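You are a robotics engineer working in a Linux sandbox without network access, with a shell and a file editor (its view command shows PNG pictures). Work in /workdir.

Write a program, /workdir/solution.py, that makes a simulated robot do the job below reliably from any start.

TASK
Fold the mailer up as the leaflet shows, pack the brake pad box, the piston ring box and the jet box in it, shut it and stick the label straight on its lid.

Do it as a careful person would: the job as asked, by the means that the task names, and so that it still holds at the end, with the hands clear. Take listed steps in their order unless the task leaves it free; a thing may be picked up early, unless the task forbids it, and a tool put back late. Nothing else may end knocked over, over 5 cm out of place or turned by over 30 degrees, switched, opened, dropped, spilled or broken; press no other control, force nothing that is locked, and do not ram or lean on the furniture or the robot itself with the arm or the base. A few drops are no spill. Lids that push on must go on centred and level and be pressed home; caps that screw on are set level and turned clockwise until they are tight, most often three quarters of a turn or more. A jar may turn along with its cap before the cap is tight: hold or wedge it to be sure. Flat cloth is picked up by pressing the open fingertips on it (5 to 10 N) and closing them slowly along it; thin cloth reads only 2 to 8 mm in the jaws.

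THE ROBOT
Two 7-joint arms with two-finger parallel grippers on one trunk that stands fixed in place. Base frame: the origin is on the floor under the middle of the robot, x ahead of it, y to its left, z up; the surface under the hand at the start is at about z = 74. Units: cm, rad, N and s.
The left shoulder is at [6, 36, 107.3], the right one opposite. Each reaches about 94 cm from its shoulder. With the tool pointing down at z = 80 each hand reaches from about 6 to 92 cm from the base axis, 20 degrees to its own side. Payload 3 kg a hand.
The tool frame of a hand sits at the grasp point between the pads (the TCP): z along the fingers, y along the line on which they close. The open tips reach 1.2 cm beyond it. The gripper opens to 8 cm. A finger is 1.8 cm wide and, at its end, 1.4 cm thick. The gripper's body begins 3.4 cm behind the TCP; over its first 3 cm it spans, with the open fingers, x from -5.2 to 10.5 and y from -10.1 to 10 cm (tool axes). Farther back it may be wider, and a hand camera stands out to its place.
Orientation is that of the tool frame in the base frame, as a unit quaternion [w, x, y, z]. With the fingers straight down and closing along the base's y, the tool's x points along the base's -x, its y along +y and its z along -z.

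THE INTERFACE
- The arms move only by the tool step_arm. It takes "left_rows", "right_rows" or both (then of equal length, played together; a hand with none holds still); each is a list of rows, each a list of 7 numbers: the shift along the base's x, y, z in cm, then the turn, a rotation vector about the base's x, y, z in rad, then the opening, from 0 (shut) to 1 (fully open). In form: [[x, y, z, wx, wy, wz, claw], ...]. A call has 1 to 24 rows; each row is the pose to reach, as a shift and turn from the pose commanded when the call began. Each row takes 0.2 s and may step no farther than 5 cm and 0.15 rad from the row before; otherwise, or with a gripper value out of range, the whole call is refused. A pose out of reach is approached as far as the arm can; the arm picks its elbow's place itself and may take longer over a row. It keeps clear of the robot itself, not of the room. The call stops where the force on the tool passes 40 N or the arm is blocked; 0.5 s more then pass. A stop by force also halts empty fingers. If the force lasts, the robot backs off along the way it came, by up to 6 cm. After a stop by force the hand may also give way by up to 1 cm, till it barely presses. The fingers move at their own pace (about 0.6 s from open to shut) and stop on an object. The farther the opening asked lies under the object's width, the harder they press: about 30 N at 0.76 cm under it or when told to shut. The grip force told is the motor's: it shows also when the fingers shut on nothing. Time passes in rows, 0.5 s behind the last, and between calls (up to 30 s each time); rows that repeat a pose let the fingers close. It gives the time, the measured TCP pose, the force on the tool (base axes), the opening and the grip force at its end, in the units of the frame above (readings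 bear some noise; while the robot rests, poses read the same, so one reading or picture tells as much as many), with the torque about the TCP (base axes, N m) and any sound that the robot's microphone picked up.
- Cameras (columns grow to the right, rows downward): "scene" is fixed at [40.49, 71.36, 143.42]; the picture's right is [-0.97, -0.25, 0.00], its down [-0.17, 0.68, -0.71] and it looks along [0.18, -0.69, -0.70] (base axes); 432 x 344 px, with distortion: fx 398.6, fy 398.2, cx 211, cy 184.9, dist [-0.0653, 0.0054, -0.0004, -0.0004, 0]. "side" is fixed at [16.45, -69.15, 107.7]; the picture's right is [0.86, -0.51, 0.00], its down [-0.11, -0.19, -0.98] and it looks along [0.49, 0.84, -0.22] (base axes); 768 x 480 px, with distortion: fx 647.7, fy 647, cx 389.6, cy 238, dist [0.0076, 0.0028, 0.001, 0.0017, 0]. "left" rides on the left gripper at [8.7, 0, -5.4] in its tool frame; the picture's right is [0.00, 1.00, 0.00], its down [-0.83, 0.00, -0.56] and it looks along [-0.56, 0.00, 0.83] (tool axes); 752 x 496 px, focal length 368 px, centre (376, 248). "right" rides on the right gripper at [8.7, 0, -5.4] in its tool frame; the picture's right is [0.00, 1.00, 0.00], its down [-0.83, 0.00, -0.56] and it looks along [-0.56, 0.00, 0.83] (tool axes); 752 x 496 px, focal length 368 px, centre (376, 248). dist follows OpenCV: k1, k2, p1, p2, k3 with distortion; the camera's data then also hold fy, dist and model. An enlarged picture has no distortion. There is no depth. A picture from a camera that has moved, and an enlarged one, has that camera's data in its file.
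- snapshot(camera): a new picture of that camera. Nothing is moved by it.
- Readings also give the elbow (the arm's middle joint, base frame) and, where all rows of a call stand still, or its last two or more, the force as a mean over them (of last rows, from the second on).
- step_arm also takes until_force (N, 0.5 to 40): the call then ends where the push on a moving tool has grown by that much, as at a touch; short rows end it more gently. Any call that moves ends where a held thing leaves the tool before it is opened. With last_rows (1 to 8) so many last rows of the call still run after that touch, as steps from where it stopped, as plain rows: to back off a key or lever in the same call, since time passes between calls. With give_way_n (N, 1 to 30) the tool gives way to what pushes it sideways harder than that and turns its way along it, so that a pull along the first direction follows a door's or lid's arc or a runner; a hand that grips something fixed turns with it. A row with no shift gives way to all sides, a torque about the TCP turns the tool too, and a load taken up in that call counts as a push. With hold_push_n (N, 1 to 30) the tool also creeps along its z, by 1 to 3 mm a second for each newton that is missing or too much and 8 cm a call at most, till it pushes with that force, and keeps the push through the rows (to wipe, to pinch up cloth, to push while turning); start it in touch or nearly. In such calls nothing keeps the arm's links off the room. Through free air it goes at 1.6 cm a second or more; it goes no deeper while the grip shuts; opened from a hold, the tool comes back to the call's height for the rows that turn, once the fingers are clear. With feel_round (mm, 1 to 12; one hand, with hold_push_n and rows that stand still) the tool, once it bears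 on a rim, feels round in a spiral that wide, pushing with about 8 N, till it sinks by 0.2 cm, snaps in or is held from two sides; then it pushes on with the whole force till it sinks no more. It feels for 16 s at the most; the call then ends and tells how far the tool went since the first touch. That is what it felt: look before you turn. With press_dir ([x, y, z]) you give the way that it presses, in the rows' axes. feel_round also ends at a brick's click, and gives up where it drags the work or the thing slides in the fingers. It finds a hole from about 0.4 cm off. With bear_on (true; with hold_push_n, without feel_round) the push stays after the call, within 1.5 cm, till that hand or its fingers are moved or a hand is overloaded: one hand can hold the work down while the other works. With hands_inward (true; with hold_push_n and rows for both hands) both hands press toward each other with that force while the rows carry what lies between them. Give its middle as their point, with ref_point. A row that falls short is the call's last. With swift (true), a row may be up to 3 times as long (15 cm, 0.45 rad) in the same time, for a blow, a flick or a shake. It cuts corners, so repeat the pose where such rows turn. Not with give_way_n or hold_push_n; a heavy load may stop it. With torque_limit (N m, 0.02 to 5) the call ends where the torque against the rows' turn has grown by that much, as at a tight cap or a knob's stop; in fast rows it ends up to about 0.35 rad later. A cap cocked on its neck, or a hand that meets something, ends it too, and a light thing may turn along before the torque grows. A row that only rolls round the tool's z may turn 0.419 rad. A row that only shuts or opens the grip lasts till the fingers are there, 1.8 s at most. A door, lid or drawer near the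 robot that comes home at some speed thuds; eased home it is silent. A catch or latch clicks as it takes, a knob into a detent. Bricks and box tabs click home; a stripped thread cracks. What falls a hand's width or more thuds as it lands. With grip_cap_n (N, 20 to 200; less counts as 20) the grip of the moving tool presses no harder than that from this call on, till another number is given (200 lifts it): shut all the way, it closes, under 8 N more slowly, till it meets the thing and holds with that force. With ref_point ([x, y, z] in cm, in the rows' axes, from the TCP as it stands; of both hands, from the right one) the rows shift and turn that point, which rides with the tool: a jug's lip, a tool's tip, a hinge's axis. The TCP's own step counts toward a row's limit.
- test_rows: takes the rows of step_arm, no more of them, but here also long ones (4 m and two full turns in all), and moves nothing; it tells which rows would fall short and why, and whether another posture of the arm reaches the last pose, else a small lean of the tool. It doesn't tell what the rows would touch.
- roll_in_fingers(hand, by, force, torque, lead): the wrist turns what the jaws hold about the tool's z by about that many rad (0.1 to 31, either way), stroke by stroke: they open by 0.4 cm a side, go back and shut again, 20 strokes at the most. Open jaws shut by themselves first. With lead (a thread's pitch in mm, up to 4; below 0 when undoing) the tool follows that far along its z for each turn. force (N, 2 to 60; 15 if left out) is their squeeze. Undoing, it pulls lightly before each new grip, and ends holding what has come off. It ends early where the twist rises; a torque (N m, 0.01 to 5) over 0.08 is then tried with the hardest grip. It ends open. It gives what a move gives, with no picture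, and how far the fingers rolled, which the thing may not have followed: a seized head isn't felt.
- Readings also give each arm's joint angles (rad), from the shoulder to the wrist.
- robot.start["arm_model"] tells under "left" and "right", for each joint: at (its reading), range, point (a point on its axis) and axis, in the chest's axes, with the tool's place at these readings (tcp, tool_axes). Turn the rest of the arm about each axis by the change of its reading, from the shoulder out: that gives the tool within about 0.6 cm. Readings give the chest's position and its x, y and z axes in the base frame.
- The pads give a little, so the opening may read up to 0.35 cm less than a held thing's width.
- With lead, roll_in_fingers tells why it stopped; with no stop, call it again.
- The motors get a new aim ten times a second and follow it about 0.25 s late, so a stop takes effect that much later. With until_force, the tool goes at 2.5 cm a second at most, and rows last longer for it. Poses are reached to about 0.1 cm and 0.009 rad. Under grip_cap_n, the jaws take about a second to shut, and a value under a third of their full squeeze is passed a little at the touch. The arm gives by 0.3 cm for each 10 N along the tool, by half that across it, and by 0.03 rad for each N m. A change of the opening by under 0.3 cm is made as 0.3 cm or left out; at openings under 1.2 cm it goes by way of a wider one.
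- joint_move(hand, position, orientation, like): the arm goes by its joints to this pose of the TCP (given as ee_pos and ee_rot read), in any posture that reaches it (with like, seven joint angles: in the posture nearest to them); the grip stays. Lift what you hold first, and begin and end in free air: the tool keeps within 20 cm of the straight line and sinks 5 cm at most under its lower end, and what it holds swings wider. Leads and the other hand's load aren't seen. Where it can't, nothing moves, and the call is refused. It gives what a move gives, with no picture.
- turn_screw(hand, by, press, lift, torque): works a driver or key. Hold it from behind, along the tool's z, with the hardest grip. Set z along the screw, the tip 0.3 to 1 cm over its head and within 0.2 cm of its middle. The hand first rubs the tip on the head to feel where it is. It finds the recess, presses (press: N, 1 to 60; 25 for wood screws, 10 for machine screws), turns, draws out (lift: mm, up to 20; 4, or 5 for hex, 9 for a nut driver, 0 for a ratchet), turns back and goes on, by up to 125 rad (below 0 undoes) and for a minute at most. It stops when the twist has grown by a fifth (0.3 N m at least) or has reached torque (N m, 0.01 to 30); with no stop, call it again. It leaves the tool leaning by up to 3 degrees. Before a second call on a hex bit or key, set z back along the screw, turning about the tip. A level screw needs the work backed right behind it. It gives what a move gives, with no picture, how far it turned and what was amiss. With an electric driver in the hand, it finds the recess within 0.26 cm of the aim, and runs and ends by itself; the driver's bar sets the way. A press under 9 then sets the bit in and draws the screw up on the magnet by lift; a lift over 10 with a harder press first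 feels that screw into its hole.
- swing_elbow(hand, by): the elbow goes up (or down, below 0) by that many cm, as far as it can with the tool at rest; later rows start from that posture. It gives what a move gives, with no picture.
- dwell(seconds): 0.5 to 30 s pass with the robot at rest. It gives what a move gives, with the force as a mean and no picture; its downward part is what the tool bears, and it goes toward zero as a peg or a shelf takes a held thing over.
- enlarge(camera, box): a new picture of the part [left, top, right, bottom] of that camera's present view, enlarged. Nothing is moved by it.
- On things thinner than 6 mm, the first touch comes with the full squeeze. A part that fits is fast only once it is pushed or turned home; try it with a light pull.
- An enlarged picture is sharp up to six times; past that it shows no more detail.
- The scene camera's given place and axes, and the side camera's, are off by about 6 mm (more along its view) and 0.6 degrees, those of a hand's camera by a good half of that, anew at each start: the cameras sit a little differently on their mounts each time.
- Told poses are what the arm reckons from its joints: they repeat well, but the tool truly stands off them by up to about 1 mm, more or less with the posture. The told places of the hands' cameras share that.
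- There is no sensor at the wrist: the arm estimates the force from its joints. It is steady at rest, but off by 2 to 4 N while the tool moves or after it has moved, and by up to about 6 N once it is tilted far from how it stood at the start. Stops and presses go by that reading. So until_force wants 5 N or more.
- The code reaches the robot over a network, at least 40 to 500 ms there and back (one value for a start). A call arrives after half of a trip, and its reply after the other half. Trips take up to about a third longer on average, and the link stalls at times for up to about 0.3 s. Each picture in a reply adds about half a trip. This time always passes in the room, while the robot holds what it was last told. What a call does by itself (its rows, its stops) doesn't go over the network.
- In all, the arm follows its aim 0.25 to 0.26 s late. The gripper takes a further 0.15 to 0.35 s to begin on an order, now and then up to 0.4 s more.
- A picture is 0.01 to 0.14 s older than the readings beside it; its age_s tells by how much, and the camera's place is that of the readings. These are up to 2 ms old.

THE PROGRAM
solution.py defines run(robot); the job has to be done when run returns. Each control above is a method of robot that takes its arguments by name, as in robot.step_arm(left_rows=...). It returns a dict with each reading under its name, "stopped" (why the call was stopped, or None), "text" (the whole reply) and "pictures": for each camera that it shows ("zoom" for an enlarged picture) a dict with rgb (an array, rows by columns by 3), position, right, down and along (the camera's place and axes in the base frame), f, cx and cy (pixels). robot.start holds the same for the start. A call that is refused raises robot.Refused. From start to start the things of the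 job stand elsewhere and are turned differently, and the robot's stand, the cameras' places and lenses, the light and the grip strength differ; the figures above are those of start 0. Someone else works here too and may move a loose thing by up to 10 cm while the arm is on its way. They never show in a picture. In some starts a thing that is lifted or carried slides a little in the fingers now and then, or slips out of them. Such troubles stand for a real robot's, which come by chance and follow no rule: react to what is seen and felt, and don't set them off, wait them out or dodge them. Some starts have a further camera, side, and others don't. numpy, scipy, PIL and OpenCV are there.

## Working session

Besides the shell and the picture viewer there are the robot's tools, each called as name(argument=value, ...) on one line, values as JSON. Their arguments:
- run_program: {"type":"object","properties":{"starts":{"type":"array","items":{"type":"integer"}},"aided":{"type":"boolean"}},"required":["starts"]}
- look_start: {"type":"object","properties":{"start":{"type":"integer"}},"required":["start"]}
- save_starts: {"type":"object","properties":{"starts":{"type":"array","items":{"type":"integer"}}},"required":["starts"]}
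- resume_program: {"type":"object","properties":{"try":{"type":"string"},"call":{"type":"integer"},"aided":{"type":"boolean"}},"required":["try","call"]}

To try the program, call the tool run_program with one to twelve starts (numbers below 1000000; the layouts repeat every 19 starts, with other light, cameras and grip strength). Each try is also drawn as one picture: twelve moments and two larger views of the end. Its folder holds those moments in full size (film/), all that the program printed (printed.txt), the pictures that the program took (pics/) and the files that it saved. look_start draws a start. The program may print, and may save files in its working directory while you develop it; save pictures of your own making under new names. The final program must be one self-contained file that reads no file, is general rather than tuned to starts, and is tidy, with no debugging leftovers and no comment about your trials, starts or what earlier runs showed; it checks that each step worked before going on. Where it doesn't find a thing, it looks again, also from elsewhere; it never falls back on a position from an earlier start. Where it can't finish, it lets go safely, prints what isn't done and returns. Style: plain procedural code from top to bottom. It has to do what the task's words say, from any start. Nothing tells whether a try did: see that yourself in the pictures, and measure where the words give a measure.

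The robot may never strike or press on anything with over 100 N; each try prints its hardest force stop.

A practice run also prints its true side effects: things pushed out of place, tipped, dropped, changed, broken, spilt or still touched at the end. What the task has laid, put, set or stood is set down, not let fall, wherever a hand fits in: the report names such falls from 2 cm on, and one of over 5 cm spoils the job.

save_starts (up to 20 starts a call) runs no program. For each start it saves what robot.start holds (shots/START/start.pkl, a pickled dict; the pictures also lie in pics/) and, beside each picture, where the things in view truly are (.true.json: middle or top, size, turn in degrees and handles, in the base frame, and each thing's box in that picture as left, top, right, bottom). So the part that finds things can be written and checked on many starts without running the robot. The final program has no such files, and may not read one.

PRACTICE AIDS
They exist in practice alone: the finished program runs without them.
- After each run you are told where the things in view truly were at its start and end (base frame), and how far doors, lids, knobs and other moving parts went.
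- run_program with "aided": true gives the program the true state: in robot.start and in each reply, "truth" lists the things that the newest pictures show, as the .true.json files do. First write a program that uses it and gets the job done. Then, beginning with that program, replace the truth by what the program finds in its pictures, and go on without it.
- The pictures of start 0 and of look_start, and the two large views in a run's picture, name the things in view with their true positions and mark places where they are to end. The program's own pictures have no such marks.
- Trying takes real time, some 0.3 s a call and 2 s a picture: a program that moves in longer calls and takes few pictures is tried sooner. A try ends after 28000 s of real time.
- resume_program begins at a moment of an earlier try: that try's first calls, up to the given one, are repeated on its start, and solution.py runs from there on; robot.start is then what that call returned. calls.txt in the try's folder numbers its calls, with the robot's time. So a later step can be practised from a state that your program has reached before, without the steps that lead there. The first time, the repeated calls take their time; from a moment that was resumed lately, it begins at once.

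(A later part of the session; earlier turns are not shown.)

```bash
cd /workdir && ls && wc -l src/*.py && ls runs | tail -12 && cat lg.sh
```

```text
build.py
chk.py
conf.py
dry.py
e1.py
ed.py
geo.py
jl.py
kin.py
lay.pkl
lg.sh
lib0.py
load.py
mont.py
ortho.py
pics
runs
shots
solution.py
src
start0
summ.py
t_box.py
t_chk.py
t_col.py
t_draw.py
t_flip.py
t_lab.py
t_lay.py
t_leaf.py
t_leaf2.py
t_leaf3.py
t_left.py
t_mail.py
t_pack.py
t_place.py
t_room.py
t_shift.py
t_shut.py
t_vis.py
v
vis0.py
  168 src/a_geom.py
  172 src/b_vision.py
  113 src/b_vision2.py
  159 src/c_motion.py
  541 src/d_fold.py
  209 src/e_pack.py
  125 src/f_shut.py
   81 src/g_label.py
   35 src/x_exp.py
   85 src/z_dev.py
 1688 total
068_start1
068_start12
068_start15
068_start18
068_start8
068_start9
069_start1
069_start12
069_start15
069_start18
069_start8
069_start9
#!/bin/bash
# lg.sh RUN [n] : last lines of each start's log
for d in runs/$1_start*; do echo "== $d"; grep -v "blank:\|survey\|\] label:\|hover\|chosen\|opened\|\] fit\|pressed:" $d/log.txt | cut -c1-${3:-170} | tail -${2:-5}; done
```

```bash
cd /workdir && cat src/c_motion.py src/e_pack.py
```

```text
# ---------------------------------------------------------------- moving

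class Failed(Exception):
    """A step could not be finished."""


state = {}
aim, jaws, pins = {}, {}, {}


def measured(hand):
    w, x, y, z = state["reply"][NAME[hand] + "_ee_rot"]
    return pose(state["reply"][NAME[hand] + "_ee_pos"], Rotation.from_quat([x, y, z, w]).as_matrix())


def opening(hand):
    return state["reply"][NAME[hand] + "_opening"]


def force(hand):
    return np.array(state["reply"][NAME[hand] + "_contact_force"], float)


def begin(robot):
    state.update(robot=robot, reply=robot.dwell(seconds=0.5), sounds="")
    for hand in (LEFT, RIGHT):
        aim[hand], jaws[hand] = measured(hand), min(8.0, opening(hand))


def wait(seconds):
    state["reply"] = state["robot"].dwell(seconds=seconds)
    state["sounds"] += state["reply"]["text"]


def plan_rows(ways, step, spin):
    """Cut the hands' ways, lists of poses or of (pose, jaw width), into equally many short rows."""
    stops = {}
    for hand, way in ways.items():
        stops[hand] = [(aim[hand], jaws[hand])]
        for stop in way if isinstance(way, list) else [way]:
            target, width = stop if isinstance(stop, tuple) else (stop, stops[hand][-1][1])
            stops[hand].append((stops[hand][-1][0] if target is None else target, width))
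    longest = max(map(len, stops.values()))
    rows = {hand: [] for hand in ways}
    for i in range(1, longest):
        legs = {hand: (way[min(i, len(way)) - 1], way[min(i, len(way) - 1)]) for hand, way in stops.items()}
        sizes = [4 * np.linalg.norm(difference(between(a[0], b[0], k / 4), between(a[0], b[0], (k + 1) / 4)), axis=1)
                 / (step, spin) for a, b in legs.values() for k in range(4)]
        count = max(1, int(np.ceil(np.max(sizes) - 1e-6)))
        for hand, (a, b) in legs.items():
            rows[hand] += [(between(a[0], b[0], (k + 1) / count), b[1]) for k in range(count)]
    return rows


def relative_rows(hand, rows):
    return [[*map(float, np.concatenate(difference(aim[hand], target))), float(np.clip(width / 8, 0, 1))]
            for target, width in rows]


def send(rows, **options):
    state["reply"] = state["robot"].step_arm(
        **{NAME[hand] + "_rows": relative_rows(hand, rows[hand]) for hand in rows}, **options)
    state["sounds"] += state["reply"]["text"]
    return state["reply"]["stopped"] or ""


def pushing(hand):
    """The options of a move in which a hand keeps pushing down, and goes on with that afterwards."""
    return {"hold_push_n": pins[hand], "press_dir": [0, 0, -1], "bear_on": True}


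def bear_down(hand):
    send({hand: [(aim[hand], jaws[hand])] * 6}, **pushing(hand))


def move(ways, step=4.0, spin=0.13, slack=1.2, carrying=False, **options):
    """Move one hand or both along their ways. False where something stopped them or they fell short."""
    rows = plan_rows(ways, step, spin)
    done, jolts = 0, 0
    while done < len(next(iter(rows.values()))):
        part = {hand: rows[hand][done:done + min(24, int(2.6 / spin))] for hand in rows}
        stopped = send(part, **options)
        row = re.search(r"row (\d+)", stopped)
        count = min(int(row.group(1)) if row else 24, len(next(iter(part.values()))))
        short = False
        for hand in part:
            aim[hand], jaws[hand] = part[hand][count - 1]
            off, askew = np.linalg.norm(difference(aim[hand], measured(hand)), axis=1)
            if stopped or off > slack or askew > slack / 10:
                aim[hand], short = measured(hand), True
        resting = [hand for hand in pins if stopped and hand not in part]
        for hand in resting:
            aim[hand] = measured(hand)
            bear_down(hand)
        jolts += any(NAME[hand] + " hand" in stopped for hand in resting)
        harmless = "held thing" in stopped and not carrying or any(NAME[hand] + " hand" in stopped for hand in resting)
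        if short and (not harmless or jolts > 2):
            return False
        done += count
        if short:
            bridges = plan_rows({hand: part[hand][count - 1] for hand in part}, step, spin)
            rows = {hand: rows[hand][:done] + bridges[hand] + rows[hand][done:] for hand in rows}
    return True


def go(ways, **options):
    if not move(ways, **options):
        raise Failed("a hand could not go its way")


def by_joints(hand, target):
    """Go to a pose in free air by the joints, in the arm's plainest posture with its elbow up."""
    x, y = target[:2, 3] - SHOULDER * (1, hand)
    heading = -hand * np.arctan2(y, x)
    turned = Rotation.from_matrix(target[:3, :3]).as_quat()
    arms("before")
    state["reply"] = state["robot"].joint_move(
        hand=NAME[hand], position=target[:3, 3].tolist(), orientation=np.roll(turned, 1).tolist(),
        like=[heading, -0.5, 0, 2.6, 0, 0.9, heading - hand * attitude(target)[2]])
    aim[hand] = measured(hand)
    arms("by joints")


def park(hand):
    return in_box(tool((-2, 27 * hand, 34), -Z, hand * Y)), 8


def unwind(hand):
    """Where an arm's elbow has swung far round on its way, take the free hand aside and bring the elbow back up."""
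    if not -1.1 < state["reply"][NAME[hand] + "_joint angles"][2] < 0.7:
        move({hand: park(hand)})
        by_joints(hand, park(hand)[0])


def go_park(*hands):
    move({hand: park(hand) for hand in hands})
    for hand in hands:
        unwind(hand)


def travel(hand, target, width):
    """Bring a free hand to a pose in the air; where a joint runs into its end, go on by the joints."""
    unwind(hand)
    if move({hand: (target, width)}):
        return
    if state["reply"]["stopped"]:
        raise Failed("a hand met something on its way")
    by_joints(hand, target)
    go({hand: (target, width)})


def set_jaws(hand, width, **options):
    move({hand: [(None, width)] * 2}, **options)


def look(hand):
    return make_view(hand, state["robot"].snapshot(camera=NAME[hand])["pictures"][NAME[hand]])


# ---------------------------------------------------------------- packing

# Where each box goes on the mailer's floor, and how far in front of its middle it is gripped.
SLOTS = {"brake pad box": (0.2, 3.6, 0.0), "jet box": (-2.75, -2.75, -0.2), "piston ring box": (2.4, -2.9, 1.9)}


def hand_blocks(width):
    """The hand as blocks in its own frame, each as lows and highs."""
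    half = width / 2
    blocks = [((-2.1, -10.1, -5), (2.1, 10.1, -3.4)), ((-3.2, -10.1, -10), (3.2, 10.1, -5)), ((3, -2.2, -9.5), (10.5, 2.2, -3.5)),
              ((-5.2, -1.7, -8.5), (0, 1.7, -4.5)), ((-5, -5, -28), (5, 5, -10))]
    for side in (1, -1):
        blocks += [((-0.9, side * half, -1.2), (0.9, side * (half + FINGER), TIP)),
                   ((-1, side * half, -3.4), (1, side * (half + 2.4), -1.2))]
    return np.sort(np.array(blocks, float), 1)


def clearance(frame, width, points):
    blocks = hand_blocks(width)
    outside = np.abs(apply(inverse(frame), points)[:, None] - blocks.mean(1)) - (blocks[:, 1] - blocks[:, 0]) / 2
    return float((np.linalg.norm(outside.clip(0), axis=2) + outside.max(2).clip(None, 0)).min())


def filled(frame, low, high, spacing=0.7):
    axes = [np.linspace(a, b, int((b - a) / spacing) + 2) for a, b in zip(low, high)]
    return apply(frame, np.stack(np.meshgrid(*axes), -1).reshape(-1, 3))


def leaflet_points(view):
    """Points in the leaflet, which shows as a large pale patch at the back and leans away from its foot."""
    level, cell = job["box"][2, 3], 0.5
    xs, ys = job["edge"][0, 3] + np.arange(30, 62, cell), np.arange(-20, 60, cell)
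    redder, greener, brighter = colours(view, wood_colour(view))
    pale, seen = plan_view({**view, "pale": np.float32((redder + greener < -0.2) & (brighter > 0.6))}, "pale", shift(0, 0, level), xs, ys)
    count, parts, sizes, _ = cv2.connectedComponentsWithStats(np.uint8(seen & (pale > 0.5)))
    wide = [k for k in range(1, count) if sizes[k, cv2.CC_STAT_WIDTH] * cell > 14]
    rows, columns = np.nonzero(np.isin(parts, wide))
    feet = [(xs[rows[columns == column].min()], ys[column]) for column in np.unique(columns)]
    points = [(x + 0.25 * height + back, y + askew * height, level + height)
              for x, y in feet for height in range(1, 30, 2) for back, askew in ((0, 0), (2, 0.1), (2, -0.1), (4, 0))]
    return np.array(points).reshape(-1, 3)


def obstacles(name, boxes, leaflet):
    points = [leaflet, filled(job["box"], (-6.3, -10, 0), (6.3, 10, RIM), 1.2), filled(job["box"], (5.5, -14.9, 7), (8.5, 14.9, 26), 1.2)]
    return np.vstack(points + [filled(frame, *corners(CARTONS[other])[[0, 6]]) for other, frame in boxes.items() if other != name])


def carton_grip(name, frame):
    """The hand on a box, so high that the box hangs well below the fingertips."""
    return frame @ tool((-SLOTS[name][2], 0, CARTONS[name][2] - 0.85 + TIP), -Z, -X)


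def open_for(name):
    return CARTONS[name][1] + 1.2


def best_grip(name, boxes, leaflet):
    """Of the ways round in which a box fits its slot, the one that leaves the hand most room; and that room."""
    points, choices = obstacles(name, boxes, leaflet), []
    wrist = boxes[name][:3, 3] + vec(*(8.8 * unit(SHOULDER - boxes[name][:2, 3])), 26)
    wrist_room = min(np.linalg.norm(leaflet - wrist, axis=1) - 8.5, default=9)
    for angle in range(0, 360, 90 if CARTONS[name][0] == CARTONS[name][1] else 180):
        grip = carton_grip(name, boxes[name] @ turn(Z, angle))
        roll = np.degrees(attitude(grip)[2])
        room = min(clearance(shift(0, 0, up) @ grip, open_for(name), points) for up in (0, 4, 8))
        if -100 < roll < 160:
            choices.append((min(room, wrist_room, 1.2) - abs(roll - 45) / 900, grip))
    return max(choices, key=lambda choice: choice[0])


def stretch(frame):
    return np.linalg.norm(frame[:2, 3] - SHOULDER)


def high_above(frame):
    """A pose high enough to clear the lid, over this one or as near to that as the arm reaches."""
    share = max(0, 1 - 68 / stretch(frame))
    return shift(*(share * (SHOULDER - frame[:2, 3])), 28) @ frame


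def draw_carton(name, boxes, leaflet):
    """Press on a box that is out of reach or hemmed in, and slide it to where it can be gripped."""
    def room(way):
        moved = shift(*way) @ boxes[name]
        return min(0.8, 76 - stretch(moved), best_grip(name, {**boxes, name: moved}, leaflet)[0])

    way = max((9 * vec(cos(angle), sin(angle), 0) for angle in (180, 210, 240, 270)), key=room)
    top = apply(boxes[name], (0, 0, CARTONS[name][2] + 0.3))
    spot = tool(top, (sin(20), 0, -cos(20)), -X) @ shift(0, 0, -TIP)
    go({LEFT: [(high_above(spot), 0), shift(-3, 0, 5) @ spot]})
    press_down(LEFT, spot, 7)
    move({LEFT: shift(*way) @ aim[LEFT]}, step=0.6, **pushing(LEFT))
    note("drawn", at=apply(inverse(job["box"]), top), r=20)
    leave(LEFT, (0, 0, 5))


def look_into_mailer(hand):
    """Look at the folded mailer from above, take up its true place and give the picture."""
    for reach in (3, 11, 11, 11):
        go({hand: in_box(tool((-4, 2 * hand, 30), (-sin(10), 0, -cos(10)), -X))})
        view = look(hand)
        frame, share = find_mailer(view, job["box"], reach)
        if share > 0.6:
            moved = np.linalg.norm(frame[:3, 3] - job["box"][:3, 3])
            job["box"] = frame
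            if moved < 2.5:
                return view
    raise Failed("the folded mailer was not found")


def in_mailer(place):
    return bool(np.all(np.abs(apply(inverse(job["box"]), place)[:2]) < (HALF_DEPTH, HALF_WIDTH)))


def find_cartons(names):
    """Look over the table beside the mailer, from several places if need be, for the boxes and the leaflet."""
    level, found, leaflet = job["box"][2, 3], {}, []

    def wanted(place):
        return not in_mailer(place) and 0 < place[0] - job["edge"][0, 3] < 56 and place[1] > job["box"][1, 3] - 15

    for x, y in ((11, 24), (0, 30), (18, 10), (18, 36)):
        go({LEFT: (in_box(tool((x, y, 40), -Z, -X)), 8)})
        view = look(LEFT)
        leaflet.append(leaflet_points(view))
        for name in names:
            fit = None if name in found else find_block(view, name, CARTONS[name], level, wanted)
            if fit and fit[1] < 0.35:
                found[name] = fit[0]
        if len(found) == len(names):
            break
    return found, np.vstack(leaflet)


def pick_carton(name, boxes, leaflet):
    """Look at a box closely and take it; whether the hand holds it."""
    level = job["box"][2, 3]
    grip = best_grip(name, boxes, leaflet)[1]
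    go({LEFT: [high_above(grip), shift(0, 0, 12) @ grip]})
    for _ in range(2):
        fit = find_block(look(LEFT), name, CARTONS[name], level, lambda place: np.linalg.norm(place - boxes[name][:3, 3]) < 4)
        if not fit or fit[1] > 0.35:
            return False
        boxes[name] = fit[0]
        grip = best_grip(name, boxes, leaflet)[1]
        go({LEFT: (shift(0, 0, 5) @ grip, 8)})
    note("hover", pic=False, xy=fit[0][:2, 3], yaw=yaw_of(fit[0]), misfit=fit[1])
    go({LEFT: (shift(0, 0, 1.6) @ grip, open_for(name))})
    if move({LEFT: grip}, step=0.4, until_force=8):
        set_jaws(LEFT, 0, grip_cap_n=20)
    move({LEFT: shift(0, 0, 3) @ grip}, step=1.0, carrying=True)
    return holds(name)


def holds(name):
    return abs(opening(LEFT) - CARTONS[name][1]) < 0.6


def carry_carton(name):
    """Carry the held box low over the table, round the lid's wing to the mailer's side; whether it is still held."""
    height = aim[LEFT][2, 3] - job["box"][2, 3]
    behind, beside = (in_box(tool((x, 21, height), -Z, Y)) for x in (19, -1))
    away = shift(*(0.3 * difference(aim[LEFT], behind)[0])) @ aim[LEFT]
    return move({LEFT: [away, behind, beside]}, step=3, carrying=True) and holds(name)


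def place_carton(name, push):
    """Lower the held box into its slot, leaning so that the hand's body dips between the walls, and push it back."""
    x, y, _ = SLOTS[name]
    frame = shift(x, y, CARD + 1.15) @ turn(X, 9 * np.sign(y))
    grip = in_box(carton_grip(name, frame))
    over = shift(*(8 * Z - 1.5 * job["box"][:3, 0])) @ grip
    outside = pose(apply(job["box"], (-1, 17, 0)) + (over[2, 3] - job["box"][2, 3]) * Z, over[:3, :3])
    if not move({LEFT: [shift(0, 0, 3) @ aim[LEFT], outside]}, step=3, carrying=True) or not holds(name):
        return
    if move({LEFT: [over, shift(0, 0, 6.5) @ grip]}, step=3, carrying=True) and holds(name):
        move({LEFT: grip}, step=0.5, until_force=8)
        go({LEFT: shift(*(push * job["box"][:3, 0])) @ aim[LEFT]}, step=0.2)
        note("lowered")
        set_jaws(LEFT, CARTONS[name][1] + 0.6)
        go({LEFT: [shift(0, 0, 7) @ aim[LEFT], over]}, step=1.5)


def pack():
    """Put the boxes in one by one, in their order where there is room to grip them, until all are seen inside."""
    for _ in range(10):
        unwind(LEFT)
        view = look_into_mailer(LEFT)
        missing = [name for name in CARTONS if not find_block(view, name, CARTONS[name], job["box"][2, 3] + CARD, in_mailer)]
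        if not missing:
            go_park(LEFT)
            return
        boxes, leaflet = find_cartons(missing)
        if not boxes:
            break
        rooms = {name: min(0.2, best_grip(name, boxes, leaflet)[0]) for name in CARTONS if name in boxes}
        name = max(rooms, key=rooms.get)
        note("chosen", pic=False, room=best_grip(name, boxes, leaflet)[0], leaf=len(leaflet))
        if rooms[name] < 0.2 or stretch(boxes[name]) > 77.5:
            draw_carton(name, boxes, leaflet)
        elif pick_carton(name, boxes, leaflet) and carry_carton(name):
            place_carton(name, 0.9 if missing == ["jet box"] else 0)
        if opening(LEFT) < 0.5 or jaws[LEFT] == 0:
            set_jaws(LEFT, 8)
        go({LEFT: high_above(aim[LEFT])})
    raise Failed("not packed: the " + " and the ".join(missing))
```

```bash
cd /workdir && cat src/d_fold.py
```

```text
# ---------------------------------------------------------------- finding the blank

TABLE = 74.0
job = {}


def survey():
    """Look over the table from three pairs of places, find the blank and calibrate the cameras on it."""
    for ahead, aside in ((0, 0), (-8, 0), (6, 8), (6, -8)):
        views = []
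        for place, fingers, camera in (((48, 21, 44), (sin(12), 0, -cos(12)), (-1, 0, 0)),
                                       ((44, 17, 32), -Z, Y), ((55, 19, 34), -Z, (1, 0.4, 0))):
            go({hand: (tool(vec(*place) * (1, hand, 1) + (ahead, aside, TABLE), vec(*fingers), vec(*camera) * (1, hand, 1)), 8)
                for hand in (LEFT, RIGHT)})
            views += [look(LEFT), look(RIGHT)]
        frame, _ = search_outline(views[2:], BLANK_OUTLINE, TABLE, ((0, 110), (-60, 60)), 0.4, range(-44, 45, 2))
        job["box"], share = calibrate(views, frame)
        job["edge"], contrast = find_table_edge(views, job["box"])
        note("survey", pic=False, share=share, contrast=contrast, edge=job["edge"][0, 3])
        go({hand: tool((44, 24 * hand, TABLE + 30), -Z, hand * Y) for hand in (LEFT, RIGHT)})
        if share > 0.55:
            return
    raise Failed("the blank was not found")


def locate_label():
    """Find the label on its feeder from high up, and make sure of it from close above."""
    level, edge = TABLE + FEEDER_TOP, job["edge"][0, 3]
    for x, y in ((20, -26), (20, -40), (8, -30), (30, -18)):
        go({RIGHT: (tool((edge + x, job["box"][1, 3] + y, TABLE + 40), -Z, -X), 8)})
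        frame, _ = find_label(look(RIGHT), level, ((edge + 8, edge + 48), (-62, job["box"][1, 3])))
        go({RIGHT: frame @ tool((-4, 0, 18), -Z, -X)})
        job["label"], share = find_label(look(RIGHT), level, [(middle - 14, middle + 14) for middle in frame[:2, 3]])
        note("label", pic=False, xy=job["label"][:2, 3], yaw=yaw_of(job["label"]), share=share)
        if share > 0.75:
            return
    raise Failed("the label was not found")


def within_reach(hand, place):
    """Whether a hand that points down at this place is far enough from its shoulder for the elbow to bend so far."""
    return np.linalg.norm(place[:2] - SHOULDER * (1, hand)) > 27


def feeder_in(frame):
    """Points that cover the label and its feeder from above, in this frame."""
    parts = (((-1.85, -6, 0), (9.95, 6, 0)), ((-4.25, -3, 0), (0, 3, 0)))
    return apply(inverse(frame), np.vstack([filled(job["label"], *part) for part in parts]))


def flipping_place():
    """Where to flip the base: so far forward that the tuck flap is within reach and the side wall clears the feeder."""
    askew = max(0, yaw_of(inverse(job["edge"]) @ job["box"]))
    for pull in np.arange(0, 20, 0.5):
        place = job["box"] @ shift(-pull, 0, 0) @ turn(Z, -askew, vec(28, 0, 0))
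        crease = apply(place, (HALF_DEPTH, 0, 0))[0]
        x, y, _ = feeder_in(place).T
        if crease < job["edge"][0, 3] + 5 or crease < 45 and np.all((x > 16.5) | (y < -26.5)):
            break
    return place


def folding_places(middle):
    """Where to fold the front ears, and where the rest: at the table's edge, with room in front of the feeder."""
    at_edge = job["edge"] @ shift(HALF_DEPTH + 1.2, apply(inverse(job["edge"]), middle)[1], 0)
    for job["aside"] in np.arange(0, 8.6, 0.5):
        place = at_edge @ shift(0, job["aside"], 0)
        x, y, _ = feeder_in(place).T
        roomy = np.hypot((x - 16.7).clip(0), (np.abs(y + 19) - 8).clip(0)).min() > 1.8
        if roomy and within_reach(RIGHT, apply(place, (-8, -13.7, 0))):
            break
    for first in [place] + [at_edge @ shift(inward, 0, 0) for inward in np.arange(0, 9, 0.5)]:
        if all(within_reach(hand, apply(first, (-8, 13.7 * hand, 0))) for hand in (LEFT, RIGHT)):
            break
    return first, place


def in_box(frame):
    return job["box"] @ frame


def leave(hand, way):
    """Draw a hand off what it pressed on, and take up its measured place again."""
    pins.pop(hand, None)
    go({hand: shift(*way) @ aim[hand]}, slack=2.5)
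    aim[hand] = measured(hand)


def press_down(hand, target, push):
    """Come down on a place until the fingers touch, and stay there with this push."""
    go({hand: shift(0, 0, 0.9) @ target})
    aim[hand] = measured(hand)
    if move({hand: shift(0, 0, -0.6) @ target}, step=0.15, until_force=5):
        raise Failed("the fingers touched nothing")
    pins[hand] = push
    bear_down(hand)


def pinch(hand, layers, what):
    """Shut a hand on so many layers of card; a stop by force halts the fingers, so they may be told again."""
    for _ in range(3):
        set_jaws(hand, 0, grip_cap_n=200)
        note("pinch " + what)
        if -0.2 < opening(hand) - layers * CARD < 0.4:
            return
    raise Failed(f"the fingers missed {what}")


def overhang(point):
    return -apply(inverse(job["edge"]) @ job["box"], point)[0]


def view_pose(hand):
    return in_box(tool((0, 19.5 * hand, 27), -Z, hand * Y))


def refind_blank(hand):
    """Look at the flat blank again and take up its true place; how far that is from where it was thought to lie."""
    before, view = job["box"], look(hand)
    job["box"], share = fit_flat([view], before, BLANK_OUTLINE)
    if share < 0.5:
        window = [(middle - 48, middle + 48) for middle in before[:2, 3]]
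        frame, _ = search_outline([view], BLANK_OUTLINE, TABLE, window, 0.4, range(-44, 45, 2))
        job["box"], share = max((job["box"], share), fit_flat([view], frame, BLANK_OUTLINE), key=lambda fit: fit[1])
    note("blank", pic=False, share=share)
    return np.linalg.norm(job["box"][:3, 3] - before[:3, 3])


def refind_side(hand):
    """Take up the blank's true place from the outline of the side wall that still lies flat under this hand."""
    travel(hand, view_pose(hand), 8)
    view, outline = look(hand), side_outline(hand)
    frame, share = fit_flat([view], job["box"], outline)
    if share < 0.6:
        window = [(middle - 42, middle + 42) for middle in job["box"][:2, 3]]
        frame, _ = search_outline([view], outline, TABLE, window, 0.3, yaw_of(job["box"]) + np.arange(-20, 21, 2))
        frame, share = fit_flat([view], frame, outline)
    if share < 0.6:
        raise Failed("the blank was lost from sight")
    job["box"] = frame
    note("side", pic=False, share=share)


def drag_spot(hand, lean):
    """The hand on the side wall; leaning back, it leaves the front wall to the other."""
    nearer = max(0, hand * yaw_of(inverse(job["edge"]) @ job["box"]))
    return in_box(tool((-2.5 + 0.12 * lean + 0.2 * nearer, 12.0 * hand, CARD + 1.3), (-sin(lean), 0, -cos(lean)), -X))


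def drag_blank(pin, lean):
    """Press on the blank and pull it forward until its front wall stands out over the table's edge."""
    for _ in range(3):
        go({pin: shift(0, 0, 3) @ drag_spot(pin, lean), -pin: view_pose(-pin)})
        if refind_blank(-pin) < 0.8:
            break
    press_down(pin, drag_spot(pin, lean), 14)
    for _ in range(8):
        refind_blank(-pin)
        missing = 2.3 - overhang((-13.2, -7.5 * pin, 0))
        if missing < 0.3:
            return
        way = -min(missing, 4) * job["edge"][:3, 0]
        go({pin: shift(*(1.15 * way)) @ aim[pin]}, step=0.6, **pushing(pin))
        job["box"] = shift(*(0.9 * way)) @ job["box"]
    raise Failed("the blank did not slide to the table's edge")


def drag_to_edge():
    """Bring the blank to the table's edge; one hand stays on it, and the one at its nearer corner will lift it."""
    first = LEFT if yaw_of(inverse(job["edge"]) @ job["box"]) > 0 else RIGHT
    if not within_reach(first, vec(job["edge"][0, 3] - 2, job["box"][1, 3] + 7.2 * first)):
        first = -first
    job["first"], pin = first, -first
    go({pin: shift(0, 0, 22) @ drag_spot(pin, 0), first: view_pose(first)})
    drag_blank(pin, 0)
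    leave(pin, (0, 0, 3))
    drag_blank(pin, 28)
    pins[pin] = 28
    bear_down(pin)


def front_grip(hand, depth=3.0, gap=0.0, tilt=0.0):
    """The hand on the flat front wall, in the blank's frame; tilt lifts it off that plane about the wall's edge."""
    edge = vec(-13.2, 7.2 * hand, CARD / 2)
    grip = turn(Z, -10 * hand, edge) @ tool(edge + (depth - TIP) * X + gap * Z, X, hand * Y)
    return turn(Y, tilt, edge) @ grip


def take_front_wall():
    """Hook one finger under the front wall's edge, swing the wall up between the fingers and pinch it."""
    hand = job["first"]

    def fork(angle, depth, width, pitch=70):
        frame = panel_pose("front", {"front": angle}) @ front_grip(hand, depth, width / 2 - CARD / 2, pitch - angle)
        return in_box(frame), width

    def back(frame, up):
        return shift(*(up * Z - 1.4 * job["box"][:3, 0])) @ frame

    under = fork(0, 2.1, 8)[0]
    go({hand: [back(fork(0, 2.1, 8, 90)[0], 10), back(under, 3.5)]})
    go({hand: [back(under, 0), under]}, step=1.0)
    go({hand: [fork(a, 2.1 + max(0, a - 35) / 25, 8) for a in range(0, 56, 5)]}, step=1.0)
    go({hand: [fork(55, 2.9, w) for w in (7, 6, 5, 4, 3, 2, 2)] + [fork(a, 3.0, 2) for a in (60, 65, 70)]}, step=1.0)
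    go({hand: [(in_box(panel_pose("front", {"front": 70}) @ front_grip(hand)), 1.3)] * 2})
    pins[-hand] = 10
    bear_down(-hand)
    pinch(hand, 1, "the front wall")
    go({hand: [in_box(panel_pose("front", {"front": a}) @ front_grip(hand)) for a in range(75, 91, 5)]})


def flipped(hand, angle, lean):
    """The hand on the front wall while the base stands on the back crease at this angle."""
    hinge = vec(HALF_DEPTH, 0, CARD / 2 + 0.15 * min(1, angle / 30))
    return in_box(turn(Y, angle, hinge) @ panel_pose("front", {"front": lean - angle}) @ front_grip(hand))


def flap_pin(hand):
    """The hand on the tuck flap, leaning away from the hand that swings the base; the right one spares the feeder."""
    fingers, camera = ((0, -sin(18), -cos(18)), (-0.5, -0.9, 0)) if hand == LEFT else ((-sin(12), sin(4), -1), (-1, 0.6, 0))
    return tool((28.3, 6.1 * hand, CARD + TIP + 0.3), fingers, camera)


def crease_back_wall():
    """Hold the tuck flap down and swing the base over by its front wall, so that the back wall stays raised."""
    hand = job["first"]
    pin = -hand
    leave(pin, (2, 0, 9))
    go({pin: (in_box(tool((6, 22 * pin, 22), -Z, -X)), 0)})
    go({hand: flipped(hand, 10, 90)})
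    first, job["place"] = folding_places(job["box"][:3, 3])
    job["box"] = flipping_place()
    go({hand: flipped(hand, 10, 90)}, step=1.5, spin=0.06)
    spot = in_box(flap_pin(pin))
    go({pin: [in_box(tool((22, 13 * pin, 17), -Z, -X)), shift(0, 0, 7) @ spot]})
    press_down(pin, spot, 12)
    go({hand: [flipped(hand, a, 90 + a / 14) for a in range(16, 137, 8)]})
    note("flipped")
    wait(20)
    go({hand: [flipped(hand, a, 90 + a / 14) for a in range(130, 79, -10)]})
    leave(pin, (0, 0, 2))
    go({pin: [shift(0, 0, 8) @ spot, in_box(tool((24, 15 * pin, 16), -Z, -X)), in_box(tool((10, 32 * pin, 25), -Z, -X))]})
    go({hand: [flipped(hand, a, 90 + a / 14) for a in range(72, 7, -8)]})
    job["box"] = first
    go({hand: flipped(hand, 8, 90)}, step=1.5, spin=0.06)
    go({hand: flipped(hand, 1, 90)}, step=0.4)
    pin_side_wall(pin)
    let_go = shift(*(-1.8 * job["box"][:3, 0])) @ aim[hand]
    go({hand: [(None, 4), (None, 8), (None, 8), let_go, shift(0, 0, 6) @ let_go]}, step=1.5)
    refind_side(hand)
    if pin == LEFT:
        change_pin(RIGHT)


def pin_side_wall(hand):
    spot = in_box(tool((0.7, 19.6 * hand, CARD + TIP), -Z, hand * Y))
    travel(hand, shift(0, 0, 14) @ spot, 7)
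    go({hand: shift(0, 0, 3) @ spot})
    press_down(hand, spot, 22)


def front_push(hand, angle):
    """The hand, shut and upright, against the front wall's edge or, once that has passed the top, on its face."""
    folded = panel_pose("front", {"front": angle})
    tip = apply(folded, (-HALF_DEPTH - WALL, 0, 0)) - 1.77 * Z if angle < 90 else apply(folded, (-HALF_DEPTH - 5.3, 0, 0))
    aside = next((y for y in (5.5, 2.5, 0) if within_reach(hand, apply(job["box"], (-14.6, y * hand, 0)))), -3)
    return in_box(tool(tip + (-0.9, aside * hand, TIP), -Z, -X))


def set_front_wall(hand):
    before = shift(*(-1.5 * job["box"][:3, 0])) @ front_push(hand, 32)
    travel(hand, shift(0, 0, 14) @ before, 0)
    go({hand: before})
    go({hand: [front_push(hand, a) for a in range(32, 141, 6)]}, step=1.0)
    go({hand: [front_push(hand, a) for a in range(142, 159, 2)]}, step=0.3, slack=2.5)
    wait(28)
    go({hand: [front_push(hand, a) for a in range(155, 69, -5)]}, step=0.8)
    leave(hand, (0, 0, 6))
    note("set", pic=False)


def ear_fork(hand, angle):
    """The hand astride the front ear from above, with the ear at this angle; the wrist can't follow it below 30 degrees."""
    crease = vec(-HALF_DEPTH - 0.2, EAR_Y * hand, 0)
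    fork = tool(crease + (0, 4.0 * hand, 3.3 + TIP), -Z, -hand * Y) @ turn(Z, hand * max(0, 30 - angle))
    return in_box(turn(Z, -hand * angle, crease) @ fork)


def front_ear_way(hand):
    """Poses and jaw widths that lead one finger round the front ear's crease while the other backs the wall."""
    way = []
    for angle in range(30, 161, 10):
        x = -HALF_DEPTH + 3.8 * sin(angle) - 0.15 * cos(angle) - 2.0 * np.clip((100 - angle) / 50, 0, 1)
        y = EAR_Y + 3.8 * cos(angle) + 0.15 * sin(angle) + 0.9
        backing = -HALF_DEPTH - 0.15 - 1.3 * np.clip((150 - angle) / 30, 0, 1)
        width = max(3.0 if angle < 130 else 1.3, x - backing)
        way.append((tool((x - width / 2, y * hand, 3.3 + TIP), -Z, hand * Y), width))
    return way + [(tool((-HALF_DEPTH + 0.15, 6.8 * hand, 3.3 + TIP), -Z, hand * Y), 1.3)]


def fold_front_ear(hand):
    astride = shift(*(-0.9 * job["box"][:3, 0])) @ ear_fork(hand, 0)
    travel(hand, shift(0, 0, 9) @ astride, 7)
    go({hand: astride})
    go({hand: [(ear_fork(hand, 0), 1.3)] * 3 + [(ear_fork(hand, 10), 1.0)]})
    go({hand: [ear_fork(hand, a) for a in range(10, 141, 10)]})
    wait(3)
    go({hand: [ear_fork(hand, a) for a in range(130, 79, -10)]})
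    go({hand: shift(0, 0, 5.5) @ aim[hand]})
    way = [(in_box(p), width) for p, width in front_ear_way(hand)]
    go({hand: [(shift(0, 0, 5.5) @ way[0][0], way[0][1]), way[0]]})
    go({hand: way[:8]}, step=0.6)
    go({hand: way[8:]}, step=0.3)
    pinch(hand, 2, "a front ear")
    wait(2)


def release_front_ear(hand):
    go({hand: [(in_box(p), width) for p, width in front_ear_way(hand)[-1:-10:-1]]}, step=0.4)
    go({hand: shift(*(2 * hand * job["box"][:3, 1])) @ aim[hand]})
    leave(hand, (0, 0, 9))
    note("ear set")


def from_side(hand, x, y, pitch=24):
    """A hand that comes in from its side as low as it can, with the middle between its fingertips over this place."""
    height = CARD + 0.45 + 5.17 * cos(pitch) - 5.7 * sin(pitch)
    return tool((x, y * hand, height), (0, -hand * cos(pitch), -sin(pitch)), Z) @ shift(0, 0, -TIP)


def back_ear_way(hand):
    entry = ((6.3, 16.4, 1.6, 7), (6.3, 14.2, 1.6, 7), (4.6, 14.2, 1.6, 7), (4.3, 14.2, 0, 7), (4.0, 14.2, 0, 6))
    way = [(shift(0, 0, up) @ from_side(hand, x, y, 36), width) for x, y, up, width in entry]
    for angle in range(0, 126, 5):
        width = np.interp(angle, (0, 60, 85, 105), (5.2, 3.5, 3.0, 0))
        x = HALF_DEPTH - 4.2 * sin(angle) + 0.15 * cos(angle) - FINGER * np.clip((angle - 75) / 40, 0, 1)
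        y = EAR_Y + 4.2 * cos(angle) + 0.15 * sin(angle) + 0.5
        way.append((from_side(hand, x - width / 2, y, np.interp(angle, (45, 100), (36, 24))), width))
    return way


def back_hold(hand):
    return from_side(hand, HALF_DEPTH - 0.15, 7.4)


def back_squeeze_way(hand):
    wide, middle = 5.5, 6.6
    astride = from_side(hand, middle, 7.4)
    entry = [shift(0, 0, 1.6) @ from_side(hand, middle, y, 36) for y in (15.5, 11.5)] + [astride]
    return [(in_box(frame), wide) for frame in entry] + [
        (in_box(between(astride, back_hold(hand), k / 8)), wide + (1.3 - wide) * k / 8) for k in range(1, 9)]


def fold_back_ear(hand):
    way = [(in_box(p), width) for p, width in back_ear_way(hand)]
    above = shift(*(4 * hand * job["box"][:3, 1] + 14 * Z)) @ way[0][0]
    unwind(hand)
    go({hand: [(in_box(tool((1, 24 * hand, 18), -Z, hand * Y)), 7), above, shift(0, 0, 3) @ way[0][0]]})
    go({hand: way[:2]}, step=1.0)
    go({hand: way[2:]}, step=0.6)
    wait(3)
    way = back_squeeze_way(hand)
    go({hand: [in_box(from_side(hand, 2, 11)), in_box(shift(0, 0, 1.6) @ from_side(hand, 2, 15.5, 36))] + way[:1] * 3}, step=1.0)
    go({hand: way[1:]}, step=0.6)
    pinch(hand, 2, "a back ear")


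def release_back_wall(hand):
    way = back_squeeze_way(hand)[::-1]
    go({hand: way}, step=0.8)
    go({hand: shift(*(4 * hand * job["box"][:3, 1] + 14 * Z)) @ aim[hand]})
    aim[hand] = measured(hand)
    note("released")


def slide_mailer(hand, place):
    """Slide the mailer to a place with the hand that holds it."""
    go({hand: place @ inverse(job["box"]) @ aim[hand]}, step=0.8)
    job["box"] = place


def change_pin(hand):
    """Hold the blank down with this hand and free the other."""
    pin_side_wall(hand)
    leave(-hand, (0, 0, 14))
    refind_side(-hand)


def fold_front_ears():
    set_front_wall(LEFT)
    fold_front_ear(LEFT)
    release_front_ear(LEFT)
    change_pin(LEFT)
    fold_front_ear(RIGHT)
    if np.linalg.norm(job["place"][:2, 3] - job["box"][:2, 3]) > 0.6:
        leave(LEFT, (0, 0, 3))
        slide_mailer(RIGHT, job["place"])
        pin_side_wall(LEFT)
    release_front_ear(RIGHT)
    refind_side(RIGHT)


def fold_back_ears():
    fold_back_ear(RIGHT)
    release_back_wall(RIGHT)
    go({RIGHT: in_box(tool((1, -24, 18), -Z, -Y))})
    change_pin(RIGHT)
    fold_back_ear(LEFT)
    leave(RIGHT, (0, 0, 14))


def side_point(hand, outer, roll, along, inner):
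    """A point on the outside of a side wall, measured from its top, with the outer wall and the roll at these angles."""
    first = np.interp(roll, (0, 100, 180), (0, 68, 90))
    folds = {("outer", hand): outer, ("top", hand): first, ("inner", hand): roll - first}
    if inner:
        return apply(panel_pose(("inner", hand), folds), (0, (17.61 + along) * hand, 0))
    return apply(panel_pose(("outer", hand), folds), (0, (16.92 - along) * hand, 0))


def leaning(hand, lean, tip, width, inner=False):
    """A hand that leans out to its side with its jaws across the side wall.

    tip is the end of the outer finger's pad, or with inner the far edge of the inner fingertip.
    """
    across = width / 2 + FINGER if inner else -width / 2
    return in_box(tool(tip - 0.3 * X, (0, -hand * sin(lean), -cos(lean)), -X) @ shift(0, hand * across, -TIP)), width


def raise_side_wall(hand):
    """Tip the box with the other hand, get a finger under the side wall, stand it up and begin the roll."""
    refind_side(hand)
    level = aim[-hand]
    tipped = in_box(turn(X, 6 * hand, vec(0, -14.7 * hand, 0))) @ inverse(job["box"]) @ level
    under = leaning(hand, 45, vec(0, 22.9 * hand, 1.7), 8)[0]
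    outside = shift(*(2.5 * hand * job["box"][:3, 1])) @ under
    go({hand: [shift(0, 0, 14) @ outside, shift(0, 0, 3) @ outside]})
    go({-hand: tipped}, spin=0.03)
    go({hand: [outside, under]}, step=0.8)
    way = []
    for outer in range(12, 91, 6):
        sunk = np.interp(outer, (12, 40, 90), (2.0, 2.8, 3.3))
        edge = side_point(hand, outer, outer / 9, 6.84, True)
        slant = min(45, 90 - outer * 10 / 9)
        way.append(leaning(hand, 45, edge - sunk * vec(0, hand * sin(slant), cos(slant)), 8))
    go({hand: way[:1], -hand: level}, step=0.5, spin=0.03)
    go({hand: way[1:]}, step=0.8)
    bend = [leaning(hand, 45, side_point(hand, 90, roll, 3.3, True), 8) for roll in range(15, 41, 5)]
    go({hand: bend}, step=0.4)
    wait(8)
    go({hand: bend[::-1] + way[:4:-1]})
    clear = aim[hand] @ shift(0, 0, -5)
    go({hand: [clear] + [(clear @ shift(0, 4 * hand, 0), 0)] * 4})


def roll_pose(hand, roll):
    """The hand with one fingertip on the outer wall and one on the inner."""
    low = side_point(hand, 90, roll, np.interp(roll, (60, 100, 170), (1.2, 2.8, 3.5)), False)
    high = side_point(hand, 90, roll, np.interp(roll, (60, 100, 170), (2.2, 3.0, 3.5)), True)
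    span = high - low
    return leaning(hand, np.degrees(np.arctan2(span[2], -hand * span[1])), low, np.linalg.norm(span))


def roll_side_wall(hand):
    def push(outer, roll, width):
        return leaning(hand, 45, side_point(hand, outer, roll, 3.5, True), width, inner=True)

    go({hand: push(32, 20, 0)})
    go({hand: [push(outer, 20, 0) for outer in range(35, 91, 5)] + [push(90, roll, 0) for roll in (26, 32, 38)]}, step=0.6)
    go({hand: [push(90, 38, width) for width in (1.5, 1.5, 2, 2.5, 3, 3.5, 4, 4.5, 4.5, 4.5)]})
    note("opened", pic=False)
    go({hand: [roll_pose(hand, roll) for roll in range(60, 141, 5)]}, step=0.4, spin=0.05)
    note("140")
    lock_side_wall(hand)


def astride_wall(hand, lean, reach):
    """The hand astride a rolled wall, its inner fingertip this far inside the wall's outer face."""
    off = 2.4 * sin(max(0, -lean))
    return leaning(hand, lean, vec(0.3, (HALF_WIDTH + CARD / 2 + off) * hand, 3.4), reach + off)


def rock_wall(hand):
    """Close on the wall with the inner finger rising, so that the tabs ride over the base, then rock them down."""
    closing = ((-10, 2.9), (-10, 2.4), (-7.7, 1.9), (-5, 1.5), (0, 0.9))
    go({hand: [astride_wall(hand, *stop) for stop in closing for _ in range(3)]}, step=0.3, spin=0.04)
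    tab("closed", hand)
    grip = inverse(job["box"]) @ aim[hand]
    inward = shift(0, 0, -0.35) @ turn(X, 13 * hand, vec(0, (HALF_WIDTH + CARD / 2) * hand, 4.6))
    go({hand: in_box(inward @ grip)}, step=0.3, spin=0.03)
    tab("inward", hand)


def lock_side_wall(hand):
    """Work the tabs into their slots and press the wall home with the palm, which then sinks lower than before."""
    go({hand: astride_wall(hand, 5, 3.2)}, step=0.3, spin=0.04)
    state["sounds"] = ""
    for attempt in range(5):
        rock_wall(hand)
        if attempt or "click" in state["sounds"]:
            over = astride_wall(hand, 0, 1.0)[0]
            go({hand: [(None, 1.8)] * 3 + [over]}, spin=0.05)
            move({hand: shift(0, 0, -1.4) @ over}, step=0.1, until_force=18)
            depth = measured(hand)[2, 3] - TIP - job["box"][2, 3]
            tab("pressed %.2f" % depth, hand)
            go({hand: over})
            if depth < 2.87:
                return
    raise Failed("a side wall did not lock")


def let_go_of_wall(hand):
    go({hand: [(None, 1.5), (None, 3.5), (None, 3.5)]})
    go({hand: shift(0, 0, 9) @ aim[hand]})
    aim[hand] = measured(hand)
    note("off", clicks=state["sounds"].count("click"))


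def hold_front_wall(hand):
    grip = in_box(tool((-HALF_DEPTH - 0.1, 7.0 * hand, 5.4), -Z, hand * Y))
    travel(hand, shift(0, 0, 8) @ grip, 6)
    go({hand: shift(0, 0, 3.5) @ grip})
    go({hand: grip}, step=0.6)
    go({hand: [(None, 1.3)] * 3})
    pinch(hand, 1, "the front wall")


def let_go_of_front_wall(hand):
    go({hand: [(None, 1.5), (None, 4), (None, 4)]})
    go({hand: shift(0, 0, 9) @ aim[hand]})
    go_park(LEFT, RIGHT)


def slide_back():
    """Slide the mailer back from the boxes, and on until the left hand has room to work on its side."""
    place = job["box"] @ shift(max(0, 38 - job["box"][0, 3]), -job["aside"], 0)
    while not within_reach(LEFT, apply(place, (-8, 13.7, 0))):
        place = place @ shift(0, -0.5, 0)
    slide_mailer(RIGHT, place)
```

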